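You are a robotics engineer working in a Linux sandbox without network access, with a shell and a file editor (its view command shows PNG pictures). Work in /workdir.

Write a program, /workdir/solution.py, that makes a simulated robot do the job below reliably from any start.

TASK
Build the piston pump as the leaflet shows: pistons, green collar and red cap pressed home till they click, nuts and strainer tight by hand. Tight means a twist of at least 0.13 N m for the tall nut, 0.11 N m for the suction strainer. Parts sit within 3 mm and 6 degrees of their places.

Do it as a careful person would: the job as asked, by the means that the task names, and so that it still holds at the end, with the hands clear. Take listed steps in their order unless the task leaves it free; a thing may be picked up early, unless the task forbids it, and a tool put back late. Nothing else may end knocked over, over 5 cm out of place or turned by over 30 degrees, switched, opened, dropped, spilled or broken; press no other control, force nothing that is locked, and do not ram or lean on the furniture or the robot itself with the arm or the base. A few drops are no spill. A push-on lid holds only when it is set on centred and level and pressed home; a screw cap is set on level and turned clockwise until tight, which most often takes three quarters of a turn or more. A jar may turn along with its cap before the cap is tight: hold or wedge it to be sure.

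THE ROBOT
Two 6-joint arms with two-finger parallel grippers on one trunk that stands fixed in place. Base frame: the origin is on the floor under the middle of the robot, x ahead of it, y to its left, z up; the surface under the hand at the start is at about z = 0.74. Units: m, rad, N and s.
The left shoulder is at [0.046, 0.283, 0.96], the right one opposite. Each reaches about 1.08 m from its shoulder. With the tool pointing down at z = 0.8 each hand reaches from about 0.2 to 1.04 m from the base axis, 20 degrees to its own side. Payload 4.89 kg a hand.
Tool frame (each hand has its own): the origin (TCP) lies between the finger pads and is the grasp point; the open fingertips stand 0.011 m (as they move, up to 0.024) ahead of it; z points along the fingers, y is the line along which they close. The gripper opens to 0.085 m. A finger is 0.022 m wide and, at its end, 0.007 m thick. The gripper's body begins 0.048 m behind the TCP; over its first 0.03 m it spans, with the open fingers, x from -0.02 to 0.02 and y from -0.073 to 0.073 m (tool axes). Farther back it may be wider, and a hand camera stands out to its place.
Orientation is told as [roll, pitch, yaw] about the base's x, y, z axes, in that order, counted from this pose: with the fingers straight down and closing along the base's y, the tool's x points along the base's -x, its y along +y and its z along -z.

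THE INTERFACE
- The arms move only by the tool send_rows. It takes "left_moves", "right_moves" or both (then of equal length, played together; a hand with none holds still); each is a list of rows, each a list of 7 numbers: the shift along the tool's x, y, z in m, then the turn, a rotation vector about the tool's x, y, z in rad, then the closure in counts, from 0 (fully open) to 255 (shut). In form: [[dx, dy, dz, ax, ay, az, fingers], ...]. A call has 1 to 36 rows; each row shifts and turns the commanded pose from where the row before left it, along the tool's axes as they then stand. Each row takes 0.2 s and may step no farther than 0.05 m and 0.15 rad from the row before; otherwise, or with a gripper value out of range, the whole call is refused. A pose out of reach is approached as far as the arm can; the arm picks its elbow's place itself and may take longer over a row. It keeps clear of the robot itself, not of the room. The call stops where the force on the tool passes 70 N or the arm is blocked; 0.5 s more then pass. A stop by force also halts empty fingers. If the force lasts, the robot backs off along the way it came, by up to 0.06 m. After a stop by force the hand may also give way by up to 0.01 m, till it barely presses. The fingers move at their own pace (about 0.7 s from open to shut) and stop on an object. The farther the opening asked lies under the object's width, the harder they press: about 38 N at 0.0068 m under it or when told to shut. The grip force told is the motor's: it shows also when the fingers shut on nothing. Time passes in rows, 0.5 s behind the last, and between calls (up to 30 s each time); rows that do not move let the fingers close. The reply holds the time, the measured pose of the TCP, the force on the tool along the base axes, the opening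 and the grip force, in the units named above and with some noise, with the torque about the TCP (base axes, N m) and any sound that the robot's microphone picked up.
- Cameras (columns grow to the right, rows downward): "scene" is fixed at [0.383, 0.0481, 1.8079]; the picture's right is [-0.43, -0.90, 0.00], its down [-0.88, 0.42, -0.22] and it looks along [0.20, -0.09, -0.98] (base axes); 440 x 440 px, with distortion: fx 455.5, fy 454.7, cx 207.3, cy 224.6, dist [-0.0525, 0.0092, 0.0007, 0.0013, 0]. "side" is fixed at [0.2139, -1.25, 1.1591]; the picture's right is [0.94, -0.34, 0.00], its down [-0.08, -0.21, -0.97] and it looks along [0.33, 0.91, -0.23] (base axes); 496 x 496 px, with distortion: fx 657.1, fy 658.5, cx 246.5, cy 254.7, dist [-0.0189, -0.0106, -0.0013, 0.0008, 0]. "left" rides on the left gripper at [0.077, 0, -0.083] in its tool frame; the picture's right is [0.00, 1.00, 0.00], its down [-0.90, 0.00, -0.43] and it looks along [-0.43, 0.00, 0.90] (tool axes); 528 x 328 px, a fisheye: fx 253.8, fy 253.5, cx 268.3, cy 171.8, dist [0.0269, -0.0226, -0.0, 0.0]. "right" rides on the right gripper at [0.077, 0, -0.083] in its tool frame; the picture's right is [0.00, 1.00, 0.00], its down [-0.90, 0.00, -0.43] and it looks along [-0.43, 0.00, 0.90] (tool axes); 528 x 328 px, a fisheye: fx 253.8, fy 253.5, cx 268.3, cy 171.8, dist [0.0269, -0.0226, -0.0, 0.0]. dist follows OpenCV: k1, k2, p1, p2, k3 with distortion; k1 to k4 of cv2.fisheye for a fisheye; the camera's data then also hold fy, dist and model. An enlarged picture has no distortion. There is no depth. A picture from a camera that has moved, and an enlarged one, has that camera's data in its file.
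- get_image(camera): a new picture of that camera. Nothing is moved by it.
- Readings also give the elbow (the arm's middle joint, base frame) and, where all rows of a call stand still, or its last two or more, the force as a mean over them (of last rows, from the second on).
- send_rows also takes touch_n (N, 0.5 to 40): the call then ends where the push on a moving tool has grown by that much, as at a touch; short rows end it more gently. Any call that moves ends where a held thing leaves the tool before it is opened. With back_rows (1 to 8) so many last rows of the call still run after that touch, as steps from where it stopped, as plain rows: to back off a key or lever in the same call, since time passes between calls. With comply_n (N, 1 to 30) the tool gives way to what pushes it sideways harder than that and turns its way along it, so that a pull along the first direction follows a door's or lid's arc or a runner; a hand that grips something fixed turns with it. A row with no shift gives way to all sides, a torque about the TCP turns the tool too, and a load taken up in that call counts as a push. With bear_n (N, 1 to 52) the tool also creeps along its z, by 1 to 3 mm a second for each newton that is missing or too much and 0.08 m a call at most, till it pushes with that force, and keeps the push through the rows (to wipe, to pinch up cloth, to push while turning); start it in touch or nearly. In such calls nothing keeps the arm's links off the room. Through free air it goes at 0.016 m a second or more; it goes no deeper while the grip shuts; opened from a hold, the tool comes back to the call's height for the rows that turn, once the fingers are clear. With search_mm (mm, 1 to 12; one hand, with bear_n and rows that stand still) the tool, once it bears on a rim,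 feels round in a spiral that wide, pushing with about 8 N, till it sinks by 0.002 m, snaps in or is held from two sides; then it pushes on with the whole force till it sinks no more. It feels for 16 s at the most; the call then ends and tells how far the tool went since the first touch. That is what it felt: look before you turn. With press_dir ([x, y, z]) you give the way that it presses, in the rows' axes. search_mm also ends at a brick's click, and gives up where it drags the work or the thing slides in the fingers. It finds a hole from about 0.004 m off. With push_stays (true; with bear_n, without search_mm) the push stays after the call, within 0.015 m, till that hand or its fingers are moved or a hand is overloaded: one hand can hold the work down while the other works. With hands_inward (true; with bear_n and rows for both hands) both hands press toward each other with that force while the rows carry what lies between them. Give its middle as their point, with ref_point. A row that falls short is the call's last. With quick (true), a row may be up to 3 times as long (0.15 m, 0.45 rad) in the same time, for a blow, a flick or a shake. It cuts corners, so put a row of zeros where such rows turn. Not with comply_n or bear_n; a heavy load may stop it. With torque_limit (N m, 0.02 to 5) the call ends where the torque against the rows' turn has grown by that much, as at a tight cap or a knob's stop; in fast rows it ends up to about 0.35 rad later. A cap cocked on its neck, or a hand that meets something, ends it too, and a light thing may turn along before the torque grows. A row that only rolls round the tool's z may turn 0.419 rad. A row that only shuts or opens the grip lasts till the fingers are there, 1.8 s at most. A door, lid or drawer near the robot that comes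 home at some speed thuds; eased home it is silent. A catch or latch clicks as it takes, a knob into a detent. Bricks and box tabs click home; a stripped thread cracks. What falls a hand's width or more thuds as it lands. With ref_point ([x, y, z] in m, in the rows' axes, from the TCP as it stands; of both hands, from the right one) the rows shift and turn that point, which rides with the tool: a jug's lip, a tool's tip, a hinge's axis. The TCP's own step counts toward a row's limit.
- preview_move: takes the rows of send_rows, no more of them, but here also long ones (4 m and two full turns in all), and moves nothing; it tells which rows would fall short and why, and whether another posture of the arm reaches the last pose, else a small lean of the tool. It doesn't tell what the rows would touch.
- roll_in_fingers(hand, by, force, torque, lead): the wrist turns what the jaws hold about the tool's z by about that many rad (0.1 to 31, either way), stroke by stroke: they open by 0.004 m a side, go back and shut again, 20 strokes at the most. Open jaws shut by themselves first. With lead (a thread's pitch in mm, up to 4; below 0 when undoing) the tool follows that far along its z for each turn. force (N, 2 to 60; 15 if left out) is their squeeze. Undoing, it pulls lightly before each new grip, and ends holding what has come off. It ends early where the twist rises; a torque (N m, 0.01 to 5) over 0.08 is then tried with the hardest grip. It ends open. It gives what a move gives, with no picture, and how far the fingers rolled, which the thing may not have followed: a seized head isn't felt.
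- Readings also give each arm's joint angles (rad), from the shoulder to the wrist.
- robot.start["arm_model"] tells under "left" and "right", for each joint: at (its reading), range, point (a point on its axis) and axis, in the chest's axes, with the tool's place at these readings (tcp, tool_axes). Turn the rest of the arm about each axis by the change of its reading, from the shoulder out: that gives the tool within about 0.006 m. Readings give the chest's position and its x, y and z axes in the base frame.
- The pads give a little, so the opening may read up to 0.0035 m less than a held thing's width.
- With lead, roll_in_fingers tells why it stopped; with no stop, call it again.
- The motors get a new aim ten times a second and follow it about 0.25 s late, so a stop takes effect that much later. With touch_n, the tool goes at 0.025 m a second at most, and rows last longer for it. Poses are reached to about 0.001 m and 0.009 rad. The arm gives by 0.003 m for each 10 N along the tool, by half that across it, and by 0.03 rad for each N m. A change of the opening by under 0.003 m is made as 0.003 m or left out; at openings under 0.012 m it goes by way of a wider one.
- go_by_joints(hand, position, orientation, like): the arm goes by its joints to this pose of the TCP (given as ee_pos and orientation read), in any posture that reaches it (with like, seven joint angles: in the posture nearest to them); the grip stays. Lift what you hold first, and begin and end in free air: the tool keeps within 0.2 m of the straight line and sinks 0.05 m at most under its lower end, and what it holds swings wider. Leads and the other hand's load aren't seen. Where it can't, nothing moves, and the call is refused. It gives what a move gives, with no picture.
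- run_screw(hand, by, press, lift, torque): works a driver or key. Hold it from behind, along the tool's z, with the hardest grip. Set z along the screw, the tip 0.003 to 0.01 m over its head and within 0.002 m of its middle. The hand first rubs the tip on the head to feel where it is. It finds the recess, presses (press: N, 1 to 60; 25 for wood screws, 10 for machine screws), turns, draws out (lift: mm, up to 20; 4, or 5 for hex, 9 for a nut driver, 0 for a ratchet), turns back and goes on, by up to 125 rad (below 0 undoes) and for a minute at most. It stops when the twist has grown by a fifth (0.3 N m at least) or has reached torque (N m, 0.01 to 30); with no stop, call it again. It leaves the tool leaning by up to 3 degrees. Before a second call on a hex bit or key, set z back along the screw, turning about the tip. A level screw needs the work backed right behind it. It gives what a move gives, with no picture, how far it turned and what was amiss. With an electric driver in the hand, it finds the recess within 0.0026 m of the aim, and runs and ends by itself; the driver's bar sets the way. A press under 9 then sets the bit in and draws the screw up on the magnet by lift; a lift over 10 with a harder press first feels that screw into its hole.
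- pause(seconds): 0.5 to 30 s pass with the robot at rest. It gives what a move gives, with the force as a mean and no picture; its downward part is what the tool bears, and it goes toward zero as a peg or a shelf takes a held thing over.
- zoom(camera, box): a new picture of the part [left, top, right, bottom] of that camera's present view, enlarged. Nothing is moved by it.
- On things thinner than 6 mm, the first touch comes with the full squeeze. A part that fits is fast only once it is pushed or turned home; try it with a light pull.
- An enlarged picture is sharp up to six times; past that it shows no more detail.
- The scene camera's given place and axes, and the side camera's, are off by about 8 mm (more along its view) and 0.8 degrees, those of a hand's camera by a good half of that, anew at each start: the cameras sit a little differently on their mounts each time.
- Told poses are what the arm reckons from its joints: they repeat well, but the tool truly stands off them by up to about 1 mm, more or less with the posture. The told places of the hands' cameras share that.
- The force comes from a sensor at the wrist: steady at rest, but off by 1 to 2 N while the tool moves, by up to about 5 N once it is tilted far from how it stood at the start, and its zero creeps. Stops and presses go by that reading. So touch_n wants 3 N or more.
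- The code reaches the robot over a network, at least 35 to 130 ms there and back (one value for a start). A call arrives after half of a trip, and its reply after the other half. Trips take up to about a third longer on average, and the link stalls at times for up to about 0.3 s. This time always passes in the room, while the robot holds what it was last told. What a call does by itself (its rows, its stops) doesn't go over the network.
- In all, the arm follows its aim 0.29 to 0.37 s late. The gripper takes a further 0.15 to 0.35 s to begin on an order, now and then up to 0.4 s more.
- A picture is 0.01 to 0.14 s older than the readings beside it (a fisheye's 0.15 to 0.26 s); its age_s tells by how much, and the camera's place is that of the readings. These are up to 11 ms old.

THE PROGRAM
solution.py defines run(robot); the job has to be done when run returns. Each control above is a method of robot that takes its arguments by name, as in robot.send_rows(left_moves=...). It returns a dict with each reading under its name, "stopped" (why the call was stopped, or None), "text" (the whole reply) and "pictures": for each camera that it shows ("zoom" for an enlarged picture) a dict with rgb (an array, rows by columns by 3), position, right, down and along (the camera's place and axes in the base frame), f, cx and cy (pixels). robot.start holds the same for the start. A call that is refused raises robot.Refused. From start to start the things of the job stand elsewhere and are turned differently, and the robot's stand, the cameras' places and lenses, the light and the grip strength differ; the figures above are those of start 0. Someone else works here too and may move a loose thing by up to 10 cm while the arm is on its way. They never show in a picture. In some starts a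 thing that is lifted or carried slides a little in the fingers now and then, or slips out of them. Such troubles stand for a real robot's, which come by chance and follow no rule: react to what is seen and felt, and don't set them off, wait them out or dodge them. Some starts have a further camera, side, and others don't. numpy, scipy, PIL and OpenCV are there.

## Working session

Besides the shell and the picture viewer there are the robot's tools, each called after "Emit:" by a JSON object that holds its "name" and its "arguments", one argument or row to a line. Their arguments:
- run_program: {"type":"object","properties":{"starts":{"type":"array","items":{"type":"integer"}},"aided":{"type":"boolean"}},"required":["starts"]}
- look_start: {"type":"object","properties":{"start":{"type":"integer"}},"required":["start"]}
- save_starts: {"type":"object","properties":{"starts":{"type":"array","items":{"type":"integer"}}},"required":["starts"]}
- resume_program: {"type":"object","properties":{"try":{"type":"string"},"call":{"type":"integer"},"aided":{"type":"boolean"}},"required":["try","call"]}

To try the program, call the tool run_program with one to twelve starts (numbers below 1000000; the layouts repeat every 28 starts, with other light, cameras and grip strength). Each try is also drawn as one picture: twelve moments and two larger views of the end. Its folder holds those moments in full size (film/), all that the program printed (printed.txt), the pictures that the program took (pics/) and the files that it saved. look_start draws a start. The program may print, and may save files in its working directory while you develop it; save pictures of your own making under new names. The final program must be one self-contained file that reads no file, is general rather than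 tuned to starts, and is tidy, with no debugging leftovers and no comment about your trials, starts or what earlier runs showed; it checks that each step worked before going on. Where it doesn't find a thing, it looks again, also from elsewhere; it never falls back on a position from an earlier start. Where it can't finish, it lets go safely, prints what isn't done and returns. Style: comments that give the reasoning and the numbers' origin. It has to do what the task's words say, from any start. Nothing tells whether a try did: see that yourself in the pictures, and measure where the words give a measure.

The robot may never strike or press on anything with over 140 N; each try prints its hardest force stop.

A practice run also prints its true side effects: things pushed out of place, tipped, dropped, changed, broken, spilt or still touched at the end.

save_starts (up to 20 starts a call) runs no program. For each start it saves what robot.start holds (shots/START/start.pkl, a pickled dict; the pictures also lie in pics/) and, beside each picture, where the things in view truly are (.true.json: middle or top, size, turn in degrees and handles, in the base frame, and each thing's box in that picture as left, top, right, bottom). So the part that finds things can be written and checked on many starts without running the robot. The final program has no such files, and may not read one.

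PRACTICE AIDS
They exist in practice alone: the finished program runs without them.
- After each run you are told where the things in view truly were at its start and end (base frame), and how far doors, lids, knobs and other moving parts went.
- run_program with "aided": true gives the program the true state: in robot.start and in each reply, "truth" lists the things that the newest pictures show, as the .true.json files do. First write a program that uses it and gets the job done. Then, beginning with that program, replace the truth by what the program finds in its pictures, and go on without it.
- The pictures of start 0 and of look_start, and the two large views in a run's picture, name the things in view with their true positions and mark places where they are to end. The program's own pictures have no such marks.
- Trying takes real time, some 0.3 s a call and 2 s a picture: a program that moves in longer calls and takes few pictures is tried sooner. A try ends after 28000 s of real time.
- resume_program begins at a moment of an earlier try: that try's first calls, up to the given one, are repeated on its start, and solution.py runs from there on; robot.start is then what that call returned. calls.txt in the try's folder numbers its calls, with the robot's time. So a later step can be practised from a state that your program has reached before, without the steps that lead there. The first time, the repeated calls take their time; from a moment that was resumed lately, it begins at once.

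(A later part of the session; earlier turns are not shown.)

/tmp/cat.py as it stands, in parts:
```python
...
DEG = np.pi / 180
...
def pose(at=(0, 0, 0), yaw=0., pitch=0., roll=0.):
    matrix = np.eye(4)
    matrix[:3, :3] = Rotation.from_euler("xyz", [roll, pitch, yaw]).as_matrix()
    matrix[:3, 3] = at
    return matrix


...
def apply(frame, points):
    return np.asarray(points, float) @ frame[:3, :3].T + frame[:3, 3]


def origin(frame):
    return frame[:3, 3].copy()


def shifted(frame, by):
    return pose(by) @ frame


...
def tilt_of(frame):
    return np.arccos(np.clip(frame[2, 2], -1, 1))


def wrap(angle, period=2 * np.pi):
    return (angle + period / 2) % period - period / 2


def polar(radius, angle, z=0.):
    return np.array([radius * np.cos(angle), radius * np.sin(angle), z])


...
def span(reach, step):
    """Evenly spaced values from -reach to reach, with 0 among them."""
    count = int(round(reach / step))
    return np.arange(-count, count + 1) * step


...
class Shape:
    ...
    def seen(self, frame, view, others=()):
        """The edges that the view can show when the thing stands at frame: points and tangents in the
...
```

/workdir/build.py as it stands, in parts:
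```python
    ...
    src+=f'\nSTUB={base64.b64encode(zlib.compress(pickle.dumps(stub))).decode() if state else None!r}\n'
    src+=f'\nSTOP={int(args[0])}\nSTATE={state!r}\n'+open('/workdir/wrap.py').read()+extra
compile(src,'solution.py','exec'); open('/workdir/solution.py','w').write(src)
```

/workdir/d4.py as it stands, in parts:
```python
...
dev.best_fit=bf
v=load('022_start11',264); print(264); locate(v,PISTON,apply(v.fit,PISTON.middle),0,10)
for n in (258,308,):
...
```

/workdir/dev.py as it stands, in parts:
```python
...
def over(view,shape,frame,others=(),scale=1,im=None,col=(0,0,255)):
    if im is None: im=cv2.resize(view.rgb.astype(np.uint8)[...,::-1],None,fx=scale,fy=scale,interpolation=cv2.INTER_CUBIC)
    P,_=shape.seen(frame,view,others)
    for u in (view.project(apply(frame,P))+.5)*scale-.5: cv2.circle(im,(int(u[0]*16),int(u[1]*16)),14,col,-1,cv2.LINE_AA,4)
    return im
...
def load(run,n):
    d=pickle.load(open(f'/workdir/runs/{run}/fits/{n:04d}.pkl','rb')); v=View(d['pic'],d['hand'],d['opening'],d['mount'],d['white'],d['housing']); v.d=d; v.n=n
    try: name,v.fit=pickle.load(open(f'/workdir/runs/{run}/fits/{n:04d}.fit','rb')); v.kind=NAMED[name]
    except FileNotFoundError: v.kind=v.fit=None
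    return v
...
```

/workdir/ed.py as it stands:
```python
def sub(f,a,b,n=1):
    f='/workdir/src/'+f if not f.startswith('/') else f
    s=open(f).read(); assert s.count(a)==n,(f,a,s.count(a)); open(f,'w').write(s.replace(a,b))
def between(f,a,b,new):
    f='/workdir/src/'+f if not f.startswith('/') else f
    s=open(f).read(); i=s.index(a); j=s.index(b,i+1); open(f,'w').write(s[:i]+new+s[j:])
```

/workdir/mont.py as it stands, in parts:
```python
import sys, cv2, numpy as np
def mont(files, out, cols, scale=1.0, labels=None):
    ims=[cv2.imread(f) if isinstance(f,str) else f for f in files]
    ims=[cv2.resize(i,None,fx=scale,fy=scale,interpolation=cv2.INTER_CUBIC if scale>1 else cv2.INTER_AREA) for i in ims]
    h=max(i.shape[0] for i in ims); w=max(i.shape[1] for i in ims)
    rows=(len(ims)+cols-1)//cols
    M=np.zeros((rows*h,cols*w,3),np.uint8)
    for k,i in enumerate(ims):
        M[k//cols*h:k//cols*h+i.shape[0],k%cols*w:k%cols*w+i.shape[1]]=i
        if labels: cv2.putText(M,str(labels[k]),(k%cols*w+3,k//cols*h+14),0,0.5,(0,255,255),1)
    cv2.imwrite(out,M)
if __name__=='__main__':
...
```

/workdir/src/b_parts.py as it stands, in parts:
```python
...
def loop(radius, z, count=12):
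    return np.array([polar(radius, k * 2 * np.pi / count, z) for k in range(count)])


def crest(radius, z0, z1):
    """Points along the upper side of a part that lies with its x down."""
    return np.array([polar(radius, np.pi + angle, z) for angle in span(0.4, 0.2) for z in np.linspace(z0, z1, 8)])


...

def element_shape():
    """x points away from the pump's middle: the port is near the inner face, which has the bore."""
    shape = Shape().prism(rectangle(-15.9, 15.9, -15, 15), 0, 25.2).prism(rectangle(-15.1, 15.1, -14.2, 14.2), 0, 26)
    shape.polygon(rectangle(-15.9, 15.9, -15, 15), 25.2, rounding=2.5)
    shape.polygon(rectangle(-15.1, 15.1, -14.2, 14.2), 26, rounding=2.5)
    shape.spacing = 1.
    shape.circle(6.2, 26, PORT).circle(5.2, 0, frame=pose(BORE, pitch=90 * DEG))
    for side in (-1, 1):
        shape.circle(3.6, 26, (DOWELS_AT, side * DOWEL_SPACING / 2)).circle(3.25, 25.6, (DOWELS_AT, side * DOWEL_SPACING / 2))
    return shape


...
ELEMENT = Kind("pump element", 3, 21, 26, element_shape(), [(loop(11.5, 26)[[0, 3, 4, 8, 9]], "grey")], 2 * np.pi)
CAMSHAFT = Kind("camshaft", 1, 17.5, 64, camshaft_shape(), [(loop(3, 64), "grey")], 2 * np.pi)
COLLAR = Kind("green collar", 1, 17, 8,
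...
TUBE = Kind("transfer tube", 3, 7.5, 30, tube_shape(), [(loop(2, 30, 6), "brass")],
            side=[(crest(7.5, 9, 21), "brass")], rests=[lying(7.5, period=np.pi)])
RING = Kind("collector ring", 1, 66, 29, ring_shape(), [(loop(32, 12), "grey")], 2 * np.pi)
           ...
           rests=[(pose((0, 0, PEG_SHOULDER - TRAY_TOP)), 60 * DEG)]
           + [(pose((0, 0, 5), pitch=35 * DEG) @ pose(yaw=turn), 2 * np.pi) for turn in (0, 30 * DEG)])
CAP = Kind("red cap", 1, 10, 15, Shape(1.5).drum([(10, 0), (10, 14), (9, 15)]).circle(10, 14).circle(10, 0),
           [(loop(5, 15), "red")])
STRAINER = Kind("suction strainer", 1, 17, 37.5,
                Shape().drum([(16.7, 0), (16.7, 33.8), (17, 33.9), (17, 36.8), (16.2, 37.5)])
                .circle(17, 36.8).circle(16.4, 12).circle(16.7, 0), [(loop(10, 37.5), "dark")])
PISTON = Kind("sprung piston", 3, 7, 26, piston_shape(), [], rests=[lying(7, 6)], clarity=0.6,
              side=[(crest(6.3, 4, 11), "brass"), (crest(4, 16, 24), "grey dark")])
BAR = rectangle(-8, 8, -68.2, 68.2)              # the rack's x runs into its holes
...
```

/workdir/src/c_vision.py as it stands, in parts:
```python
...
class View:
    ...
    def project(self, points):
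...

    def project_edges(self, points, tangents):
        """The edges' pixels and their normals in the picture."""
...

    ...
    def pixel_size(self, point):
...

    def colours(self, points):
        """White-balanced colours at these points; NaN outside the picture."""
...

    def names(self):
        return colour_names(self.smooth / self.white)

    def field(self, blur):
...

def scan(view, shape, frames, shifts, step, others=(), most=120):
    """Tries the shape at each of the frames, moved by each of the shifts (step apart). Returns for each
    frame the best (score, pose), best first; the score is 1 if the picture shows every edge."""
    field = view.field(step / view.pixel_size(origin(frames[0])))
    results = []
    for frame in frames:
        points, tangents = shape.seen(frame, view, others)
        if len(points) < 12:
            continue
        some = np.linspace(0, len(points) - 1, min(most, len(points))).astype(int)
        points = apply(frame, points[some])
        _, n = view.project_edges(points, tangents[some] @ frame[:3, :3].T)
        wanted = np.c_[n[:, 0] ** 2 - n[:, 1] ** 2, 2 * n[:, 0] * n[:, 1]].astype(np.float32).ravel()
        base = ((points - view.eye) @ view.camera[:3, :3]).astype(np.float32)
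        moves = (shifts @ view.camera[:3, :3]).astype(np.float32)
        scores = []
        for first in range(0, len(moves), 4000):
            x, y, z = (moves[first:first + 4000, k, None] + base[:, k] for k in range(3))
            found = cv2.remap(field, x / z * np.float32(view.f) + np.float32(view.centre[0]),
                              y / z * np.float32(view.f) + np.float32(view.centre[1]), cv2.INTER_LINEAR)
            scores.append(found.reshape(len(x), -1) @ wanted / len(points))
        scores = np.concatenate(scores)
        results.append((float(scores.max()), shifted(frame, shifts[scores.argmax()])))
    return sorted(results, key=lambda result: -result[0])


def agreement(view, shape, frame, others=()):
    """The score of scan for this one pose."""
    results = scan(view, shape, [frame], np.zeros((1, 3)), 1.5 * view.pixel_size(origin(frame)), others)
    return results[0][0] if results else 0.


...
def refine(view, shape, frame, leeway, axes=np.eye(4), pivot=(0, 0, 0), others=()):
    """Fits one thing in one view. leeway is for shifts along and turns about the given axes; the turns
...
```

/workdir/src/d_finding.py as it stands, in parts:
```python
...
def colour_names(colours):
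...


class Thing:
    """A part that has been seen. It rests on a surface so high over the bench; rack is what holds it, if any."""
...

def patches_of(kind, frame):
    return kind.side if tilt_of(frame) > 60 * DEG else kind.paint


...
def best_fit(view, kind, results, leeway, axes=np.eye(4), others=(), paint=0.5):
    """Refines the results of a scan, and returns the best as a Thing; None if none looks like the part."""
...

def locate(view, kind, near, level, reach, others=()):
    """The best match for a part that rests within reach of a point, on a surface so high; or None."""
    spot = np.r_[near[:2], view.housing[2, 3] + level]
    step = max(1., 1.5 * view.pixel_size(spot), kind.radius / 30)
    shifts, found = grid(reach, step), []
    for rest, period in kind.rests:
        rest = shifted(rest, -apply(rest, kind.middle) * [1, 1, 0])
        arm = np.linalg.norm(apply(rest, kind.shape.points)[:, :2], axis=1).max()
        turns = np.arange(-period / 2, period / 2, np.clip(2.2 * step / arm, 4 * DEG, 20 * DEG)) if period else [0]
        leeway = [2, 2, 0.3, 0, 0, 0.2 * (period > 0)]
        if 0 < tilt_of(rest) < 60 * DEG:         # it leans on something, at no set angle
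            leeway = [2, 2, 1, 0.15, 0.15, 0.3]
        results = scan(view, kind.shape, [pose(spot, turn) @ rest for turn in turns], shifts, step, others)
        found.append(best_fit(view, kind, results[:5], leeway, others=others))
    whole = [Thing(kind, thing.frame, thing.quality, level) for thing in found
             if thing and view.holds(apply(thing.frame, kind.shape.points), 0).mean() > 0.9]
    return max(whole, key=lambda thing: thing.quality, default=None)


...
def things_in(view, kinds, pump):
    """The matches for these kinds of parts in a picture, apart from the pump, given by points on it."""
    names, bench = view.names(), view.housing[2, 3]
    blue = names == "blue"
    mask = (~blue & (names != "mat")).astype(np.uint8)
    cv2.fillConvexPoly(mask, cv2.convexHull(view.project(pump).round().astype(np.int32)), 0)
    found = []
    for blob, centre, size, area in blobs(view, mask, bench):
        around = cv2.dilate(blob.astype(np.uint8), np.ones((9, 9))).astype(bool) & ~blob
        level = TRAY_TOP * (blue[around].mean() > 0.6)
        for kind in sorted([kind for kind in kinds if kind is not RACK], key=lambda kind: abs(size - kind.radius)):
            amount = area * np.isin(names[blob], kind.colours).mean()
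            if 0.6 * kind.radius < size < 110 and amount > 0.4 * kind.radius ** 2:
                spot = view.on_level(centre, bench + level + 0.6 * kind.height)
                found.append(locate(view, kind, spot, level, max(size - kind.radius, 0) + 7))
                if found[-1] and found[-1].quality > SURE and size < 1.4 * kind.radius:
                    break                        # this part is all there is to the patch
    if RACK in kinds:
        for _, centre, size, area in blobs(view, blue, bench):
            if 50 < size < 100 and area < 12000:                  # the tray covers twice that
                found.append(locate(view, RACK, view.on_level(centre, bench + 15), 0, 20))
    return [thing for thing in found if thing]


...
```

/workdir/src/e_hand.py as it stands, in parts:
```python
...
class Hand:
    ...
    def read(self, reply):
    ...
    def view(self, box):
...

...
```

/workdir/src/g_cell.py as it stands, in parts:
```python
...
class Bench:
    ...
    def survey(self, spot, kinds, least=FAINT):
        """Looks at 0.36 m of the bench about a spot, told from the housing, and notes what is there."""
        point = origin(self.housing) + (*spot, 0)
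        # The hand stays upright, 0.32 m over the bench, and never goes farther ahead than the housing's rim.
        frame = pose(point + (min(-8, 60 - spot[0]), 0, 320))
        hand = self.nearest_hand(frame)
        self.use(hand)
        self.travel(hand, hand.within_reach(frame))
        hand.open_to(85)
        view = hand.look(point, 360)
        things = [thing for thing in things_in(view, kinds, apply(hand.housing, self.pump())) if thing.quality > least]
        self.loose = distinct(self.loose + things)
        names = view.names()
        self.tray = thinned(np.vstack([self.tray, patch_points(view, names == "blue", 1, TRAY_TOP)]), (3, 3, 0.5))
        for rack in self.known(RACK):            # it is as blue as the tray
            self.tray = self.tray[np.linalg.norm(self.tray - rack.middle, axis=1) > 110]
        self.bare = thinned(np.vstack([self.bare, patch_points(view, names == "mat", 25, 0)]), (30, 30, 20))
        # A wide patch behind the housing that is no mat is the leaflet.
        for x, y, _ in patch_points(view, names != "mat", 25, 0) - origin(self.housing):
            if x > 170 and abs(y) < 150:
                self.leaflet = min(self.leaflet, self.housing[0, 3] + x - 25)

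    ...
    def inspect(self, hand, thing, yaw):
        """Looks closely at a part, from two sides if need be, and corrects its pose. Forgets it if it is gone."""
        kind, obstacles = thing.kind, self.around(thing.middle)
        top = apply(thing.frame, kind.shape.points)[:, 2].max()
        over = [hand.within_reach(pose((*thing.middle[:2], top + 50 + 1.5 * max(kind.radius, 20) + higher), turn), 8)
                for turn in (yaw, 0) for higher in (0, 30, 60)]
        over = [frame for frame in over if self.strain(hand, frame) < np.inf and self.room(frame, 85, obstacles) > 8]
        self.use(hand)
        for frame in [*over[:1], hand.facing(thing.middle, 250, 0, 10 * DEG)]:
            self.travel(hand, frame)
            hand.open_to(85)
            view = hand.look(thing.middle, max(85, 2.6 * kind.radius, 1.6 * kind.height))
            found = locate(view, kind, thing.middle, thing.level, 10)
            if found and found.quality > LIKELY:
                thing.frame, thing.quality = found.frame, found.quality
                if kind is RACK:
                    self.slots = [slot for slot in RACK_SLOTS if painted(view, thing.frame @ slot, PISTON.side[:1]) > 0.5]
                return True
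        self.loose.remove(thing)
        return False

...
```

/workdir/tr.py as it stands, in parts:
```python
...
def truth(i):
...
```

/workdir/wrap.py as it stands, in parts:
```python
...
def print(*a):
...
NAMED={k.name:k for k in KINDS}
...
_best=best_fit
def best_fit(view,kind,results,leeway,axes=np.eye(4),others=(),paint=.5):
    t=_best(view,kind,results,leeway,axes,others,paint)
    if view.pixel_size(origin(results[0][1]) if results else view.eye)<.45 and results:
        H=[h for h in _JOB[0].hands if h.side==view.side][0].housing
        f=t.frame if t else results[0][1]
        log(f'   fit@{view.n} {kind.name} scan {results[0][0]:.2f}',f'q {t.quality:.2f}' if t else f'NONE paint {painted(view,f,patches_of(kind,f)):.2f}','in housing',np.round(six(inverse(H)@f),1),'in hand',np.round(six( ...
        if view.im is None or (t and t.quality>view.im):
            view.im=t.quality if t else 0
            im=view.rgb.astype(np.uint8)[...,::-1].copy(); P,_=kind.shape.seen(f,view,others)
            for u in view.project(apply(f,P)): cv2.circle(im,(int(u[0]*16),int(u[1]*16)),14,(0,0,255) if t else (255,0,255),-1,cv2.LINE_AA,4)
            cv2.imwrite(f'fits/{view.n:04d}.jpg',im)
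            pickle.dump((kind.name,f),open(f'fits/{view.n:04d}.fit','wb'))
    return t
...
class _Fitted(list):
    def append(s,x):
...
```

View /workdir/v/a.png

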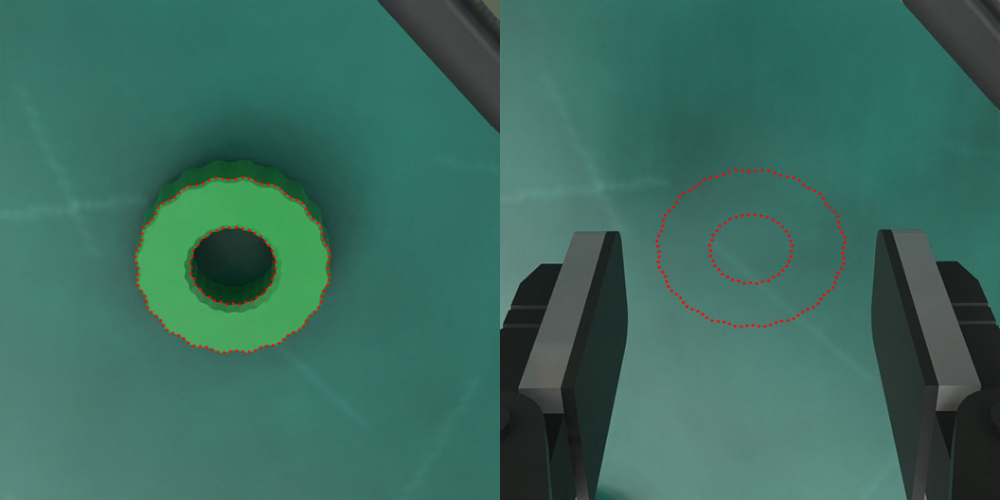

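```bash
cd /workdir && cat > /tmp/a.py <<'E'
exec(open('/workdir/dev.py').read())
T=pickle.load(open('/workdir/runs/023_start33/truth.pkl','rb'))
ims=[]
for n,ts in T.items():
    if len(ts)==1:
        t=ts[0]; print(n,{k:v for k,v in t.items() if k not in('box',)})
        im=cv2.resize(cv2.imread(f'/workdir/runs/023_start33/fits/{n:04d}.jpg'),(260,260),interpolation=cv2.INTER_AREA); cv2.putText(im,str(n),(5,18),0,.6,(255,255,255),1); ims.append(im)
    else: print(n,len(ts))
while len(ims)%6: ims.append(ims[0]*0)
cv2.imwrite('/workdir/v/a.png',np.vstack([np.hstack(ims[i:i+6]) for i in range(0,len(ims),6)]))
E
python3 /tmp/a.py | cut -c1-250
```

```text
232 16
236 16
240 16
244 16
249 16
253 16
257 16
261 16
265 16
269 16
273 16
277 {'name': 'camshaft', 'centre': [0.448, -0.448, 0.753], 'size': [0.031, 0.031, 0.064], 'yaw': 141.0, 'tilt': 104, 'foot_top_z': [0.728, 0.778]}
280 {'name': 'camshaft', 'centre': [0.448, -0.448, 0.753], 'size': [0.031, 0.031, 0.064], 'yaw': 141.0, 'tilt': 104, 'foot_top_z': [0.728, 0.778]}
283 {'name': 'cam bearing', 'centre': [0.398, -0.509, 0.747], 'size': [0.038, 0.038, 0.014], 'yaw': -128.0, 'tilt': 0, 'foot_top_z': [0.74, 0.754]}
286 {'name': 'cam bearing', 'centre': [0.398, -0.509, 0.747], 'size': [0.038, 0.038, 0.014], 'yaw': -128.0, 'tilt': 0, 'foot_top_z': [0.74, 0.754]}
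289 {'name': 'pump element', 'centre': [0.44, 0.03, 0.756], 'size': [0.026, 0.03, 0.032], 'yaw': 0.0, 'tilt': 0, 'foot_top_z': [0.74, 0.772]}
292 {'name': 'pump element', 'centre': [0.44, 0.03, 0.756], 'size': [0.026, 0.03, 0.032], 'yaw': 0.0, 'tilt': 0, 'foot_top_z': [0.74, 0.772]}
295 {'name': 'pump element', 'centre': [0.563, 0.102, 0.753], 'size': [0.026, 0.03, 0.032], 'yaw': -179.0, 'tilt': 90, 'foot_top_z': [0.74, 0.766]}
298 {'name': 'pump element', 'centre': [0.563, 0.102, 0.753], 'size': [0.026, 0.03, 0.032], 'yaw': -179.0, 'tilt': 90, 'foot_top_z': [0.74, 0.766]}
301 {'name': 'transfer tube', 'centre': [0.509, -0.51, 0.748], 'size': [0.015, 0.015, 0.03], 'yaw': -179.0, 'tilt': 90, 'foot_top_z': [0.739, 0.756]}
304 {'name': 'transfer tube', 'centre': [0.509, -0.51, 0.748], 'size': [0.015, 0.015, 0.03], 'yaw': -179.0, 'tilt': 90, 'foot_top_z': [0.739, 0.756]}
307 {'name': 'pump element', 'centre': [0.368, -0.044, 0.753], 'size': [0.026, 0.03, 0.032], 'yaw': -14.0, 'tilt': 90, 'foot_top_z': [0.74, 0.766]}
310 {'name': 'pump element', 'centre': [0.368, -0.044, 0.753], 'size': [0.026, 0.03, 0.032], 'yaw': -14.0, 'tilt': 90, 'foot_top_z': [0.74, 0.766]}
313 {'name': 'transfer tube', 'centre': [0.461, -0.359, 0.748], 'size': [0.015, 0.015, 0.03], 'yaw': 90.0, 'tilt': 90, 'foot_top_z': [0.738, 0.757]}
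316 {'name': 'transfer tube', 'centre': [0.461, -0.359, 0.748], 'size': [0.015, 0.015, 0.03], 'yaw': 90.0, 'tilt': 90, 'foot_top_z': [0.738, 0.757]}
319 {'name': 'sprung piston', 'centre': [0.378, -0.319, 0.747], 'size': [0.014, 0.014, 0.026], 'yaw': -81.0, 'tilt': 89, 'foot_top_z': [0.737, 0.757]}
322 {'name': 'sprung piston', 'centre': [0.378, -0.319, 0.747], 'size': [0.014, 0.014, 0.026], 'yaw': -81.0, 'tilt': 89, 'foot_top_z': [0.737, 0.757]}
325 {'name': 'tall nut', 'centre': [0.595, 0.055, 0.746], 'size': [0.02, 0.017, 0.012], 'yaw': -93.0, 'tilt': 0, 'foot_top_z': [0.74, 0.752]}
328 {'name': 'tall nut', 'centre': [0.595, 0.055, 0.746], 'size': [0.02, 0.017, 0.012], 'yaw': -93.0, 'tilt': 0, 'foot_top_z': [0.74, 0.752]}
331 {'name': 'sprung piston', 'centre': [0.548, 0.011, 0.747], 'size': [0.014, 0.014, 0.026], 'yaw': -98.0, 'tilt': 89, 'foot_top_z': [0.737, 0.757]}
334 {'name': 'sprung piston', 'centre': [0.548, 0.011, 0.747], 'size': [0.014, 0.014, 0.026], 'yaw': -98.0, 'tilt': 89, 'foot_top_z': [0.737, 0.757]}
337 {'name': 'tall nut', 'centre': [0.463, 0.126, 0.748], 'size': [0.02, 0.017, 0.012], 'yaw': -80.0, 'tilt': 90, 'foot_top_z': [0.74, 0.757]}
340 {'name': 'tall nut', 'centre': [0.463, 0.126, 0.748], 'size': [0.02, 0.017, 0.012], 'yaw': -80.0, 'tilt': 90, 'foot_top_z': [0.74, 0.757]}
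```

View /workdir/v/a.png

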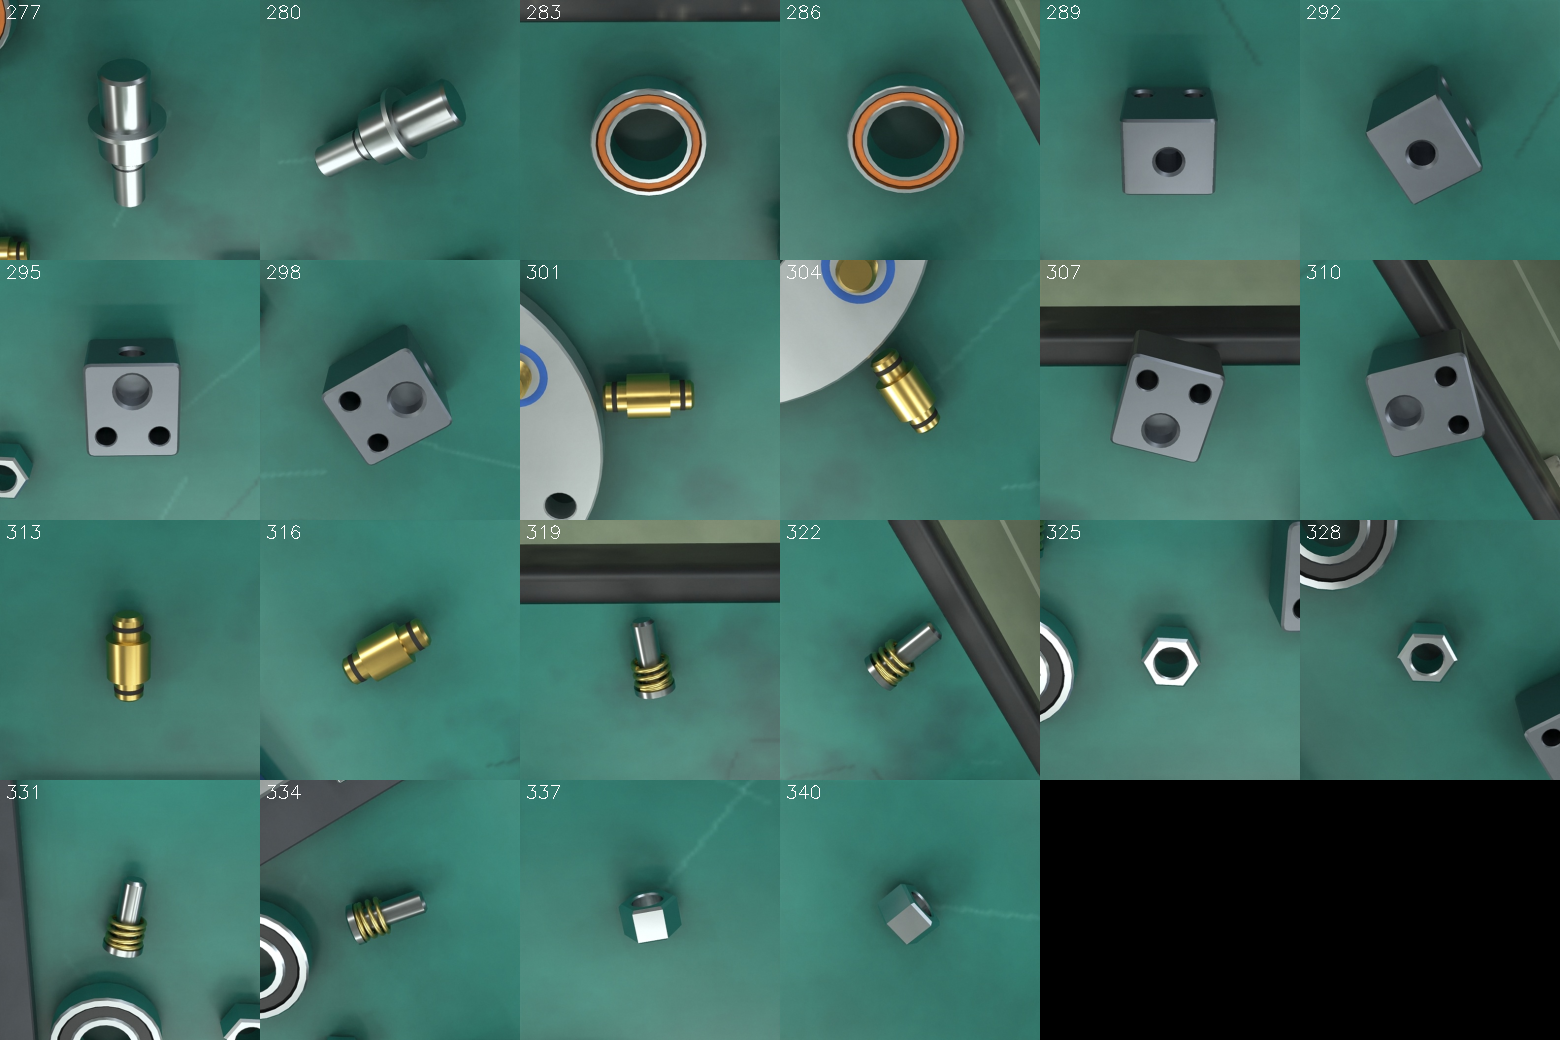

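```bash
cd /workdir && cat > /tmp/b.py <<'E'
exec(open('/workdir/dev.py').read())
T=pickle.load(open('/workdir/runs/023_start33/truth.pkl','rb'))
for t in T[232]: print(t)
ims=[]
for n,ts in T.items():
    if len(ts)>1:
        im=cv2.resize(cv2.imread(f'/workdir/runs/023_start33/fits/{n:04d}.jpg'),(420,420),interpolation=cv2.INTER_AREA); cv2.putText(im,str(n),(5,18),0,.6,(255,255,255),1); ims.append(im)
while len(ims)%4: ims.append(ims[0]*0)
cv2.imwrite('/workdir/v/b.png',np.vstack([np.hstack(ims[i:i+4]) for i in range(0,len(ims),4)]))
print(load('023_start33',232).rgb.shape)
E
python3 /tmp/b.py | cut -c1-200
```

```text
{'name': 'main bearing', 'centre': [0.598, 0.002, 0.746], 'size': [0.042, 0.042, 0.012], 'yaw': -119.0, 'tilt': 0, 'foot_top_z': [0.74, 0.752]}
{'name': 'camshaft', 'centre': [0.448, -0.448, 0.753], 'size': [0.031, 0.031, 0.064], 'yaw': 141.0, 'tilt': 104, 'foot_top_z': [0.728, 0.778]}
{'name': 'cam bearing', 'centre': [0.398, -0.509, 0.747], 'size': [0.038, 0.038, 0.014], 'yaw': -128.0, 'tilt': 0, 'foot_top_z': [0.74, 0.754]}
{'name': 'pump element', 'centre': [0.44, 0.03, 0.756], 'size': [0.026, 0.03, 0.032], 'yaw': 0.0, 'tilt': 0, 'foot_top_z': [0.74, 0.772]}
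{'name': 'transfer tube', 'centre': [0.774, -0.053, 0.755], 'size': [0.015, 0.015, 0.03], 'yaw': 50.0, 'tilt': 0, 'foot_top_z': [0.74, 0.77]}
{'name': 'pump element', 'centre': [0.563, 0.102, 0.753], 'size': [0.026, 0.03, 0.032], 'yaw': -179.0, 'tilt': 90, 'foot_top_z': [0.74, 0.766]}
{'name': 'transfer tube', 'centre': [0.509, -0.51, 0.748], 'size': [0.015, 0.015, 0.03], 'yaw': -179.0, 'tilt': 90, 'foot_top_z': [0.739, 0.756]}
{'name': 'pump element', 'centre': [0.368, -0.044, 0.753], 'size': [0.026, 0.03, 0.032], 'yaw': -14.0, 'tilt': 90, 'foot_top_z': [0.74, 0.766]}
{'name': 'transfer tube', 'centre': [0.461, -0.359, 0.748], 'size': [0.015, 0.015, 0.03], 'yaw': 90.0, 'tilt': 90, 'foot_top_z': [0.738, 0.757]}
{'name': 'collector ring', 'centre': [0.527, -0.592, 0.755], 'size': [0.132, 0.132, 0.029], 'yaw': 35.0, 'tilt': 0, 'foot_top_z': [0.74, 0.769]}
{'name': 'sprung piston', 'centre': [0.685, 0.166, 0.758], 'size': [0.014, 0.014, 0.026], 'yaw': -90.0, 'tilt': 93, 'foot_top_z': [0.75, 0.765]}
{'name': 'tall nut', 'centre': [0.569, -0.292, 0.762], 'size': [0.02, 0.017, 0.012], 'yaw': -86.0, 'tilt': 0, 'foot_top_z': [0.756, 0.768]}
{'name': 'sprung piston', 'centre': [0.378, -0.319, 0.747], 'size': [0.014, 0.014, 0.026], 'yaw': -81.0, 'tilt': 89, 'foot_top_z': [0.737, 0.757]}
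{'name': 'tall nut', 'centre': [0.595, 0.055, 0.746], 'size': [0.02, 0.017, 0.012], 'yaw': -93.0, 'tilt': 0, 'foot_top_z': [0.74, 0.752]}
{'name': 'sprung piston', 'centre': [0.548, 0.011, 0.747], 'size': [0.014, 0.014, 0.026], 'yaw': -98.0, 'tilt': 89, 'foot_top_z': [0.737, 0.757]}
{'name': 'tall nut', 'centre': [0.463, 0.126, 0.748], 'size': [0.02, 0.017, 0.012], 'yaw': -80.0, 'tilt': 90, 'foot_top_z': [0.74, 0.757]}
(528, 528, 3)
```

View /workdir/v/b.png

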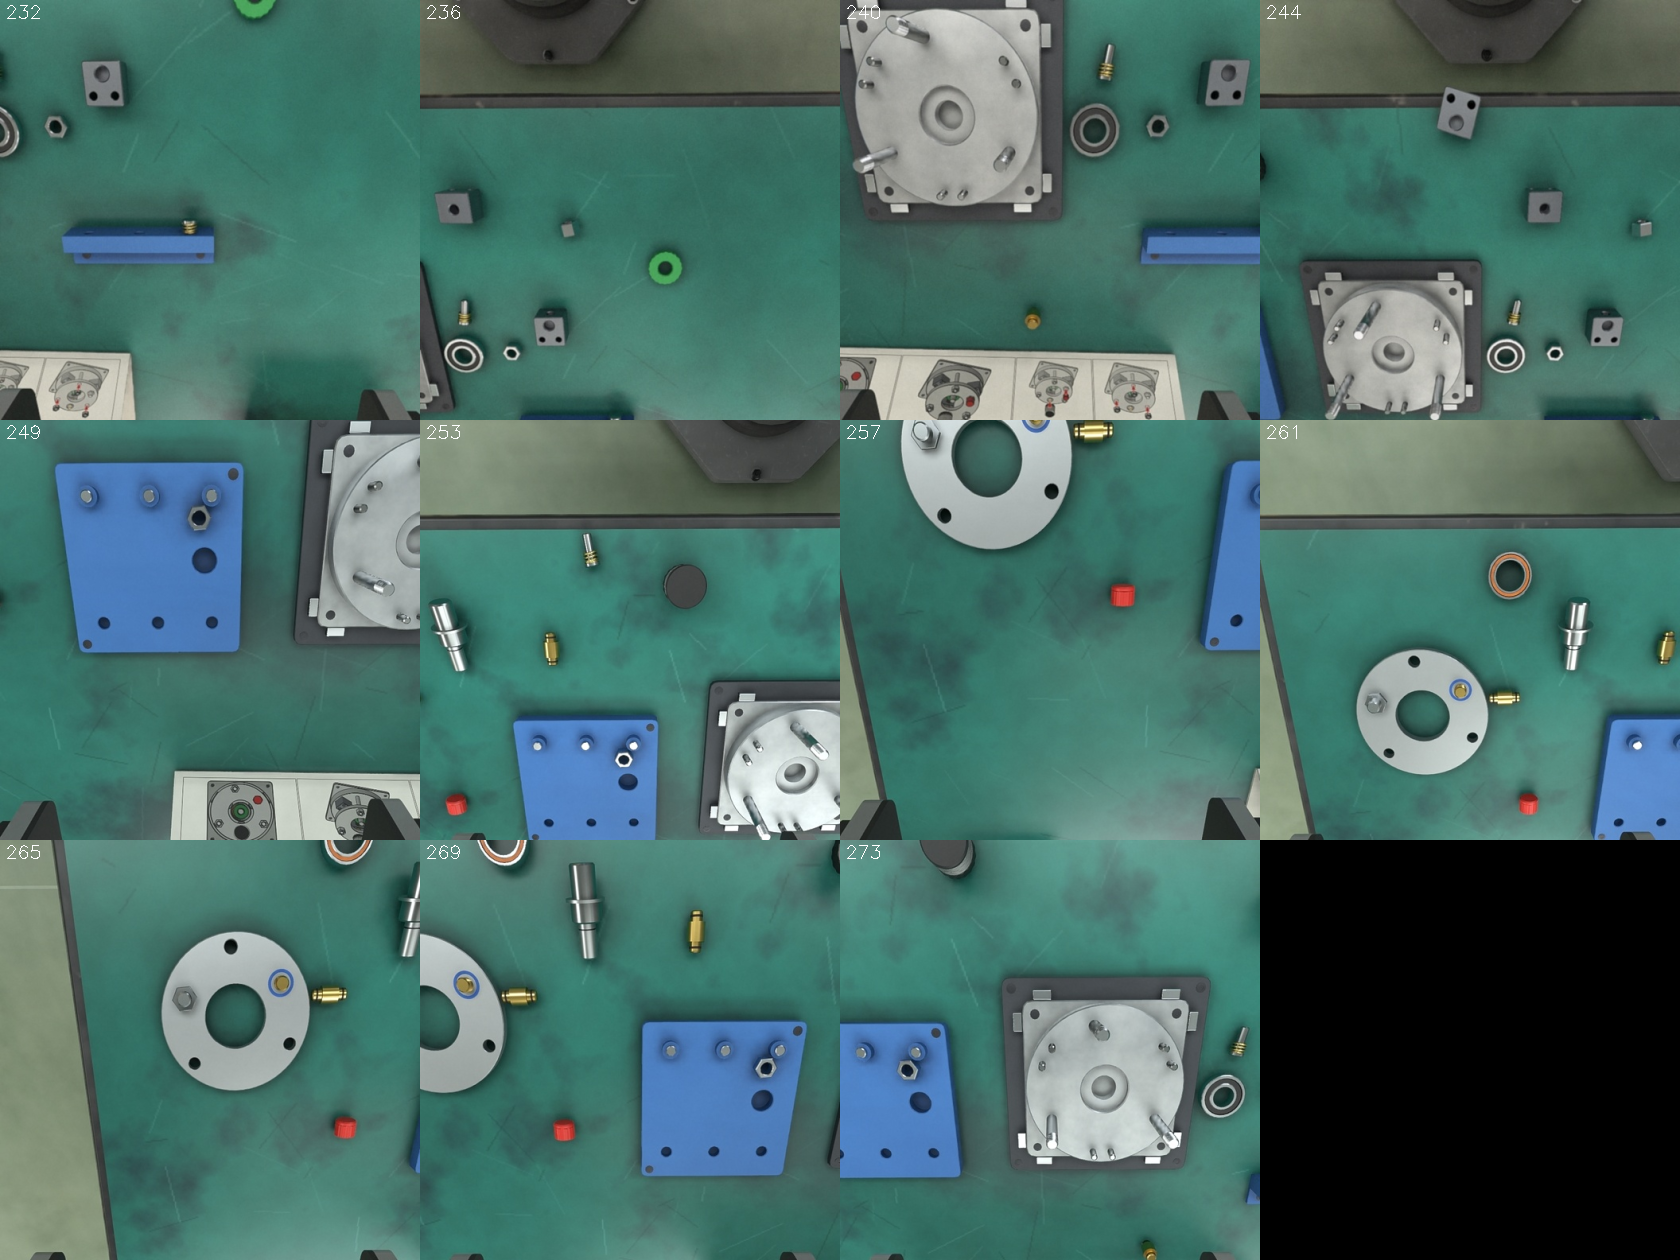

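```bash
cd /workdir && cp -r src bak/src_c && cat > /tmp/e.py <<'E'
exec(open('/workdir/ed.py').read())
sub('c_vision.py','''    def names(self):
        return colour_names(self.smooth / self.white)
''','''    def tint(self, colours):
        """1 where the picture has one of these colours, else 0."""
        if "names" not in self.fields:
            self.fields["names"] = colour_names(self.smooth / self.white)
        if colours not in self.fields:
            self.fields[colours] = np.isin(self.fields["names"], colours.split()).astype(np.float32)
        return self.fields[colours]

    def sample(self, field, points, shifts):
        """A field's values at the points: one row for each of the shifts that they are moved by."""
        base = ((points - self.eye) @ self.camera[:3, :3]).astype(np.float32)
        moves = (shifts @ self.camera[:3, :3]).astype(np.float32)
        f, cx, cy, rows = *np.float32([self.f, *self.centre]), []
        for first in range(0, len(moves), 4000):
            x, y, z = (moves[first:first + 4000, k, None] + base[:, k] for k in range(3))
            rows.append(cv2.remap(field, x / z * f + cx, y / z * f + cy, cv2.INTER_LINEAR).reshape(len(x), -1))
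        return np.vstack(rows)

    def painted(self, frame, patches, shifts=np.zeros((1, 3))):
        """For each shift, the share of a part's telling points that have their colour."""
        return np.min([self.sample(self.tint(colours), apply(frame, points), shifts).mean(axis=1) for points, colours in patches], axis=0)
''')
between('c_vision.py','def scan(','def agreement(','''def scan(view, shape, frames, shifts, step, others=(), patches=(), most=120):
    """Tries the shape at each of the frames, moved by each of the shifts (step apart). Returns for each frame
    the best (score, pose), best first; the score is 1 if the picture shows every edge and the patches' colours."""
    field = view.field(step / view.pixel_size(origin(frames[0])))
    results = []
    for frame in frames:
        points, tangents = shape.seen(frame, view, others)
        if len(points) < 12:
            continue
        some = np.linspace(0, len(points) - 1, min(most, len(points))).astype(int)
        points = apply(frame, points[some])
        _, n = view.project_edges(points, tangents[some] @ frame[:3, :3].T)
        wanted = np.c_[n[:, 0] ** 2 - n[:, 1] ** 2, 2 * n[:, 0] * n[:, 1]].astype(np.float32).ravel()
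        scores = view.sample(field, points, shifts) @ wanted / len(points)
        if patches:
            scores *= np.minimum(view.painted(frame, patches, shifts) / 0.7, 1)
        results.append((float(scores.max()), shifted(frame, shifts[scores.argmax()])))
    return sorted(results, key=lambda result: -result[0])


''')
between('d_finding.py','def patches_of(','def locate(','''def best_fit(view, kind, results, leeway, axes=np.eye(4), others=()):
    """Refines the results of a scan, and returns the best as a Thing; None if none looks like the part."""
    found = []
    for score, frame in results:
        patches, clarity = kind.looks(frame)
        if score > 0.25 * clarity:
            share, frame = refine(view, kind.shape, frame, leeway, axes, kind.middle, others)
            if view.painted(frame, patches) >= 0.5:
                found.append(Thing(kind, frame, (share + agreement(view, kind.shape, frame, others)) / 2 / clarity))
    return max(found, key=lambda thing: thing.quality, default=None)


''')
sub('d_finding.py','''shifts, step, others)
        found.append''','''shifts, step, others, kind.looks(rest)[0])
        found.append''')
sub('d_finding.py','''    names, bench = view.names(), view.housing[2, 3]
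    blue = names == "blue"
    mask = (~blue & (names != "mat")).astype(np.uint8)
''','''    bench, blue, mask = view.housing[2, 3], view.tint("blue"), (1 - view.tint("blue mat")).astype(np.uint8)
''')
sub('d_finding.py','np.isin(names[blob], kind.colours).mean()','view.tint(kind.colours)[blob].mean()')
sub('g_cell.py','''        names = view.names()
''','')
sub('g_cell.py','names == "blue"','view.tint("blue")')
sub('g_cell.py','names == "mat"','view.tint("mat")')
sub('g_cell.py','names != "mat"','1 - view.tint("mat")')
sub('g_cell.py','painted(view, thing.frame @ slot, PISTON.side[:1])','view.painted(thing.frame @ slot, PISTON.side[:1])')
between('b_parts.py','def crest(','def element_shape','''def crest(*stretches):
    """Points along the upper side of a part that lies with its x down; each stretch is (radius, from z, to z)."""
    return np.array([polar(radius, np.pi + angle, z) for radius, z0, z1 in stretches
                     for angle in span(0.3, 0.3) for z in np.linspace(z0, z1, 6)])


def lying(height, dip=0., period=2 * np.pi):
    """The rest of a part on its side, x down: its foot's middle so high, its top lower by so many degrees."""
    return pose((0, 0, height), pitch=(90 + dip) * DEG), period


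class Kind:
    """A sort of part. period is the turn after which it looks the same (0 if it is round). paint and side
    list the (points, colours) that tell it from things of a like outline, standing and lying. rests lists the
    (pose, period) in which it may be found; from the first it is ready to be fitted."""

    def __init__(self, name, count, radius, height, shape, paint, period=0., side=(), rests=()):
        self.name, self.count, self.radius, self.height = name, count, radius, height
        self.shape, self.paint, self.period, self.side = shape, paint, period, side
        self.rests = [(np.eye(4), period)] * bool(paint) + list(rests)
        self.middle = np.array([0, 0, height / 2])
        self.colours = " ".join(colours for _, colours in [*paint[:1], *side[:1]])

    def looks(self, frame):
        """Its patches in this pose, and the share of the usual edges that show: flanks mirror the mat."""
        return (self.side, 0.65) if tilt_of(frame) > 60 * DEG else (self.paint, 1.)


''')
sub('b_parts.py','''side=[(crest(7.5, 9, 21), "brass")]''','''side=[(crest(stretch), "brass") for stretch in ((7.5, 9, 21), (5, 1, 7), (5, 23, 29))]''')
sub('b_parts.py','''rests=[lying(7, 6)], clarity=0.6,
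              side=[(crest(6.3, 4, 11), "brass"), (crest(4, 16, 24), "grey dark")])''','''rests=[lying(7)],
              side=[(crest((6.3, 4, 11)), "brass"), (crest((4, 16, 24)), "grey dark")])''')
sub('b_parts.py','''[(loop(3, 64), "grey")], 2 * np.pi)''','''[(loop(3, 64), "grey")], 2 * np.pi,
                side=[(crest(stretch), "grey dark") for stretch in ((10, 3, 19), (10.4, 26, 36), (7, 45, 61))], rests=[lying(23, 14.7)])''')
sub('b_parts.py','''for turn in (0, 30 * DEG)])
CAP''','''for turn in (0, 30 * DEG)]
           + [(lying(8.45)[0] @ pose(yaw=30 * DEG), np.pi)], side=[(crest((8.45, 2.5, 9.5)) @ pose(yaw=30 * DEG)[:3, :3], "grey dark")])
CAP''')
sub('b_parts.py','''[(loop(5, 15), "red")])''','''[(loop(5, 15), "red")], side=[(crest((10, 2, 13)), "red")], rests=[lying(10)])''')
sub('b_parts.py','''[(loop(10, 37.5), "dark")])''','''[(loop(10, 37.5), "dark")],
                side=[(crest((16.7, 3, 35)), "dark grey")], rests=[lying(16.7)])''')
sub('/workdir/wrap.py','others=(),paint=.5):\n    t=_best(view,kind,results,leeway,axes,others,paint)','others=()):\n    t=_best(view,kind,results,leeway,axes,others)')
sub('/workdir/wrap.py','painted(view,f,patches_of(kind,f))','view.painted(f,kind.looks(f)[0])[0]')
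E
python3 /tmp/e.py && cat > t18.py <<'E'
exec(open('/workdir/dev.py').read())
import sys
T=pickle.load(open('/workdir/runs/023_start33/truth.pkl','rb'))
cases=[('023_start33',n,NAMED[ts[0]['name']],np.array(ts[0]['centre'])*1e3) for n,ts in T.items() if len(ts)==1 and ts[0]['name'] not in('pump element','cam bearing')]
cases+=[('022_start11',n,PISTON,np.array([404,-53,747.])) for n in (261,264,311,314,320,323)]
ims=[]
for run,n,k,c in cases:
    v=load(run,n); t0=time.time(); t=locate(v,k,c,0,10)
    print(n,k.name,None if t is None else (round(t.quality,2),t.middle-c,round(tilt_of(t.frame)/DEG),round(np.arctan2(t.frame[1,2],t.frame[0,2])/DEG),v.painted(t.frame,k.looks(t.frame)[0])),round(time.time()-t0,1))
    im=over(v,k.shape,t.frame) if t else v.rgb.astype(np.uint8)[...,::-1].copy()
    u=v.project(c).astype(int); h=130 if k is not CAMSHAFT else 220
    im=cv2.resize(cv2.getRectSubPix(im,(2*h,2*h),tuple(map(float,u))),(300,300)); cv2.putText(im,str(n),(5,18),0,.6,(255,255,255),1); ims.append(im)
while len(ims)%5: ims.append(ims[0]*0)
cv2.imwrite('/workdir/v/a.png',np.vstack([np.hstack(ims[i:i+5]) for i in range(0,len(ims),5)]))
E
python3 t18.py
```

```text
277 camshaft (0.84, array([ 2.42, -0.95,  1.86]), 105, 1, array([1.], dtype=float32)) 1.0
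280 camshaft (0.93, array([ 1.95, -0.94,  1.87]), 105, 1, array([1.], dtype=float32)) 1.1
301 transfer tube (0.9, array([ 1.59, -0.84, -0.5 ]), 90, -89, array([0.56], dtype=float32)) 0.4
304 transfer tube (0.59, array([ 0.92, -0.84, -0.51]), 90, -86, array([0.66], dtype=float32)) 0.5
313 transfer tube (1.0, array([ 1.9 , -0.59, -0.5 ]), 90, 0, array([0.83], dtype=float32)) 0.5
316 transfer tube (0.88, array([ 1.74, -0.65, -0.5 ]), 90, 0, array([0.81], dtype=float32)) 0.4
319 sprung piston (0.71, array([ 0.92, -1.18, -0.01]), 90, -167, array([1.], dtype=float32)) 0.6
322 sprung piston (0.64, array([ 0.7 , -0.72, -0.01]), 90, -170, array([0.91], dtype=float32)) 0.6
325 tall nut (0.91, array([ 1.95, -0.17, -0.01]), 0, -156, array([1.], dtype=float32)) 1.0
328 tall nut (0.81, array([ 1.25, -0.23, -0.01]), 0, 50, array([1.], dtype=float32)) 1.0
331 sprung piston (0.78, array([ 1.11, -0.33, -0.01]), 90, 170, array([0.97], dtype=float32)) 0.6
334 sprung piston (0.73, array([ 0.91, -0.64, -0.01]), 90, 170, array([0.77], dtype=float32)) 0.6
337 tall nut (0.87, array([2.06, 0.17, 0.44]), 90, 10, array([1.], dtype=float32)) 0.8
340 tall nut (0.53, array([-0.95, -0.45,  0.43]), 90, 59, array([0.94], dtype=float32)) 0.8
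261 sprung piston (0.66, array([-1.97,  0.71,  0.12]), 90, 31, array([0.95], dtype=float32)) 0.6
264 sprung piston (0.66, array([-1.11,  1.21,  0.12]), 90, 33, array([0.92], dtype=float32)) 0.5
311 sprung piston (0.64, array([ 1.24, -0.36, -1.37]), 90, 33, array([1.], dtype=float32)) 0.5
314 sprung piston (0.67, array([ 2.2 , -1.25, -1.37]), 90, 28, array([0.77], dtype=float32)) 0.5
320 sprung piston (0.72, array([ 1.39, -0.26, -1.37]), 90, 32, array([1.], dtype=float32)) 0.5
323 sprung piston (0.59, array([ 2.1 , -1.85, -1.37]), 90, 28, array([0.68], dtype=float32)) 0.5
```

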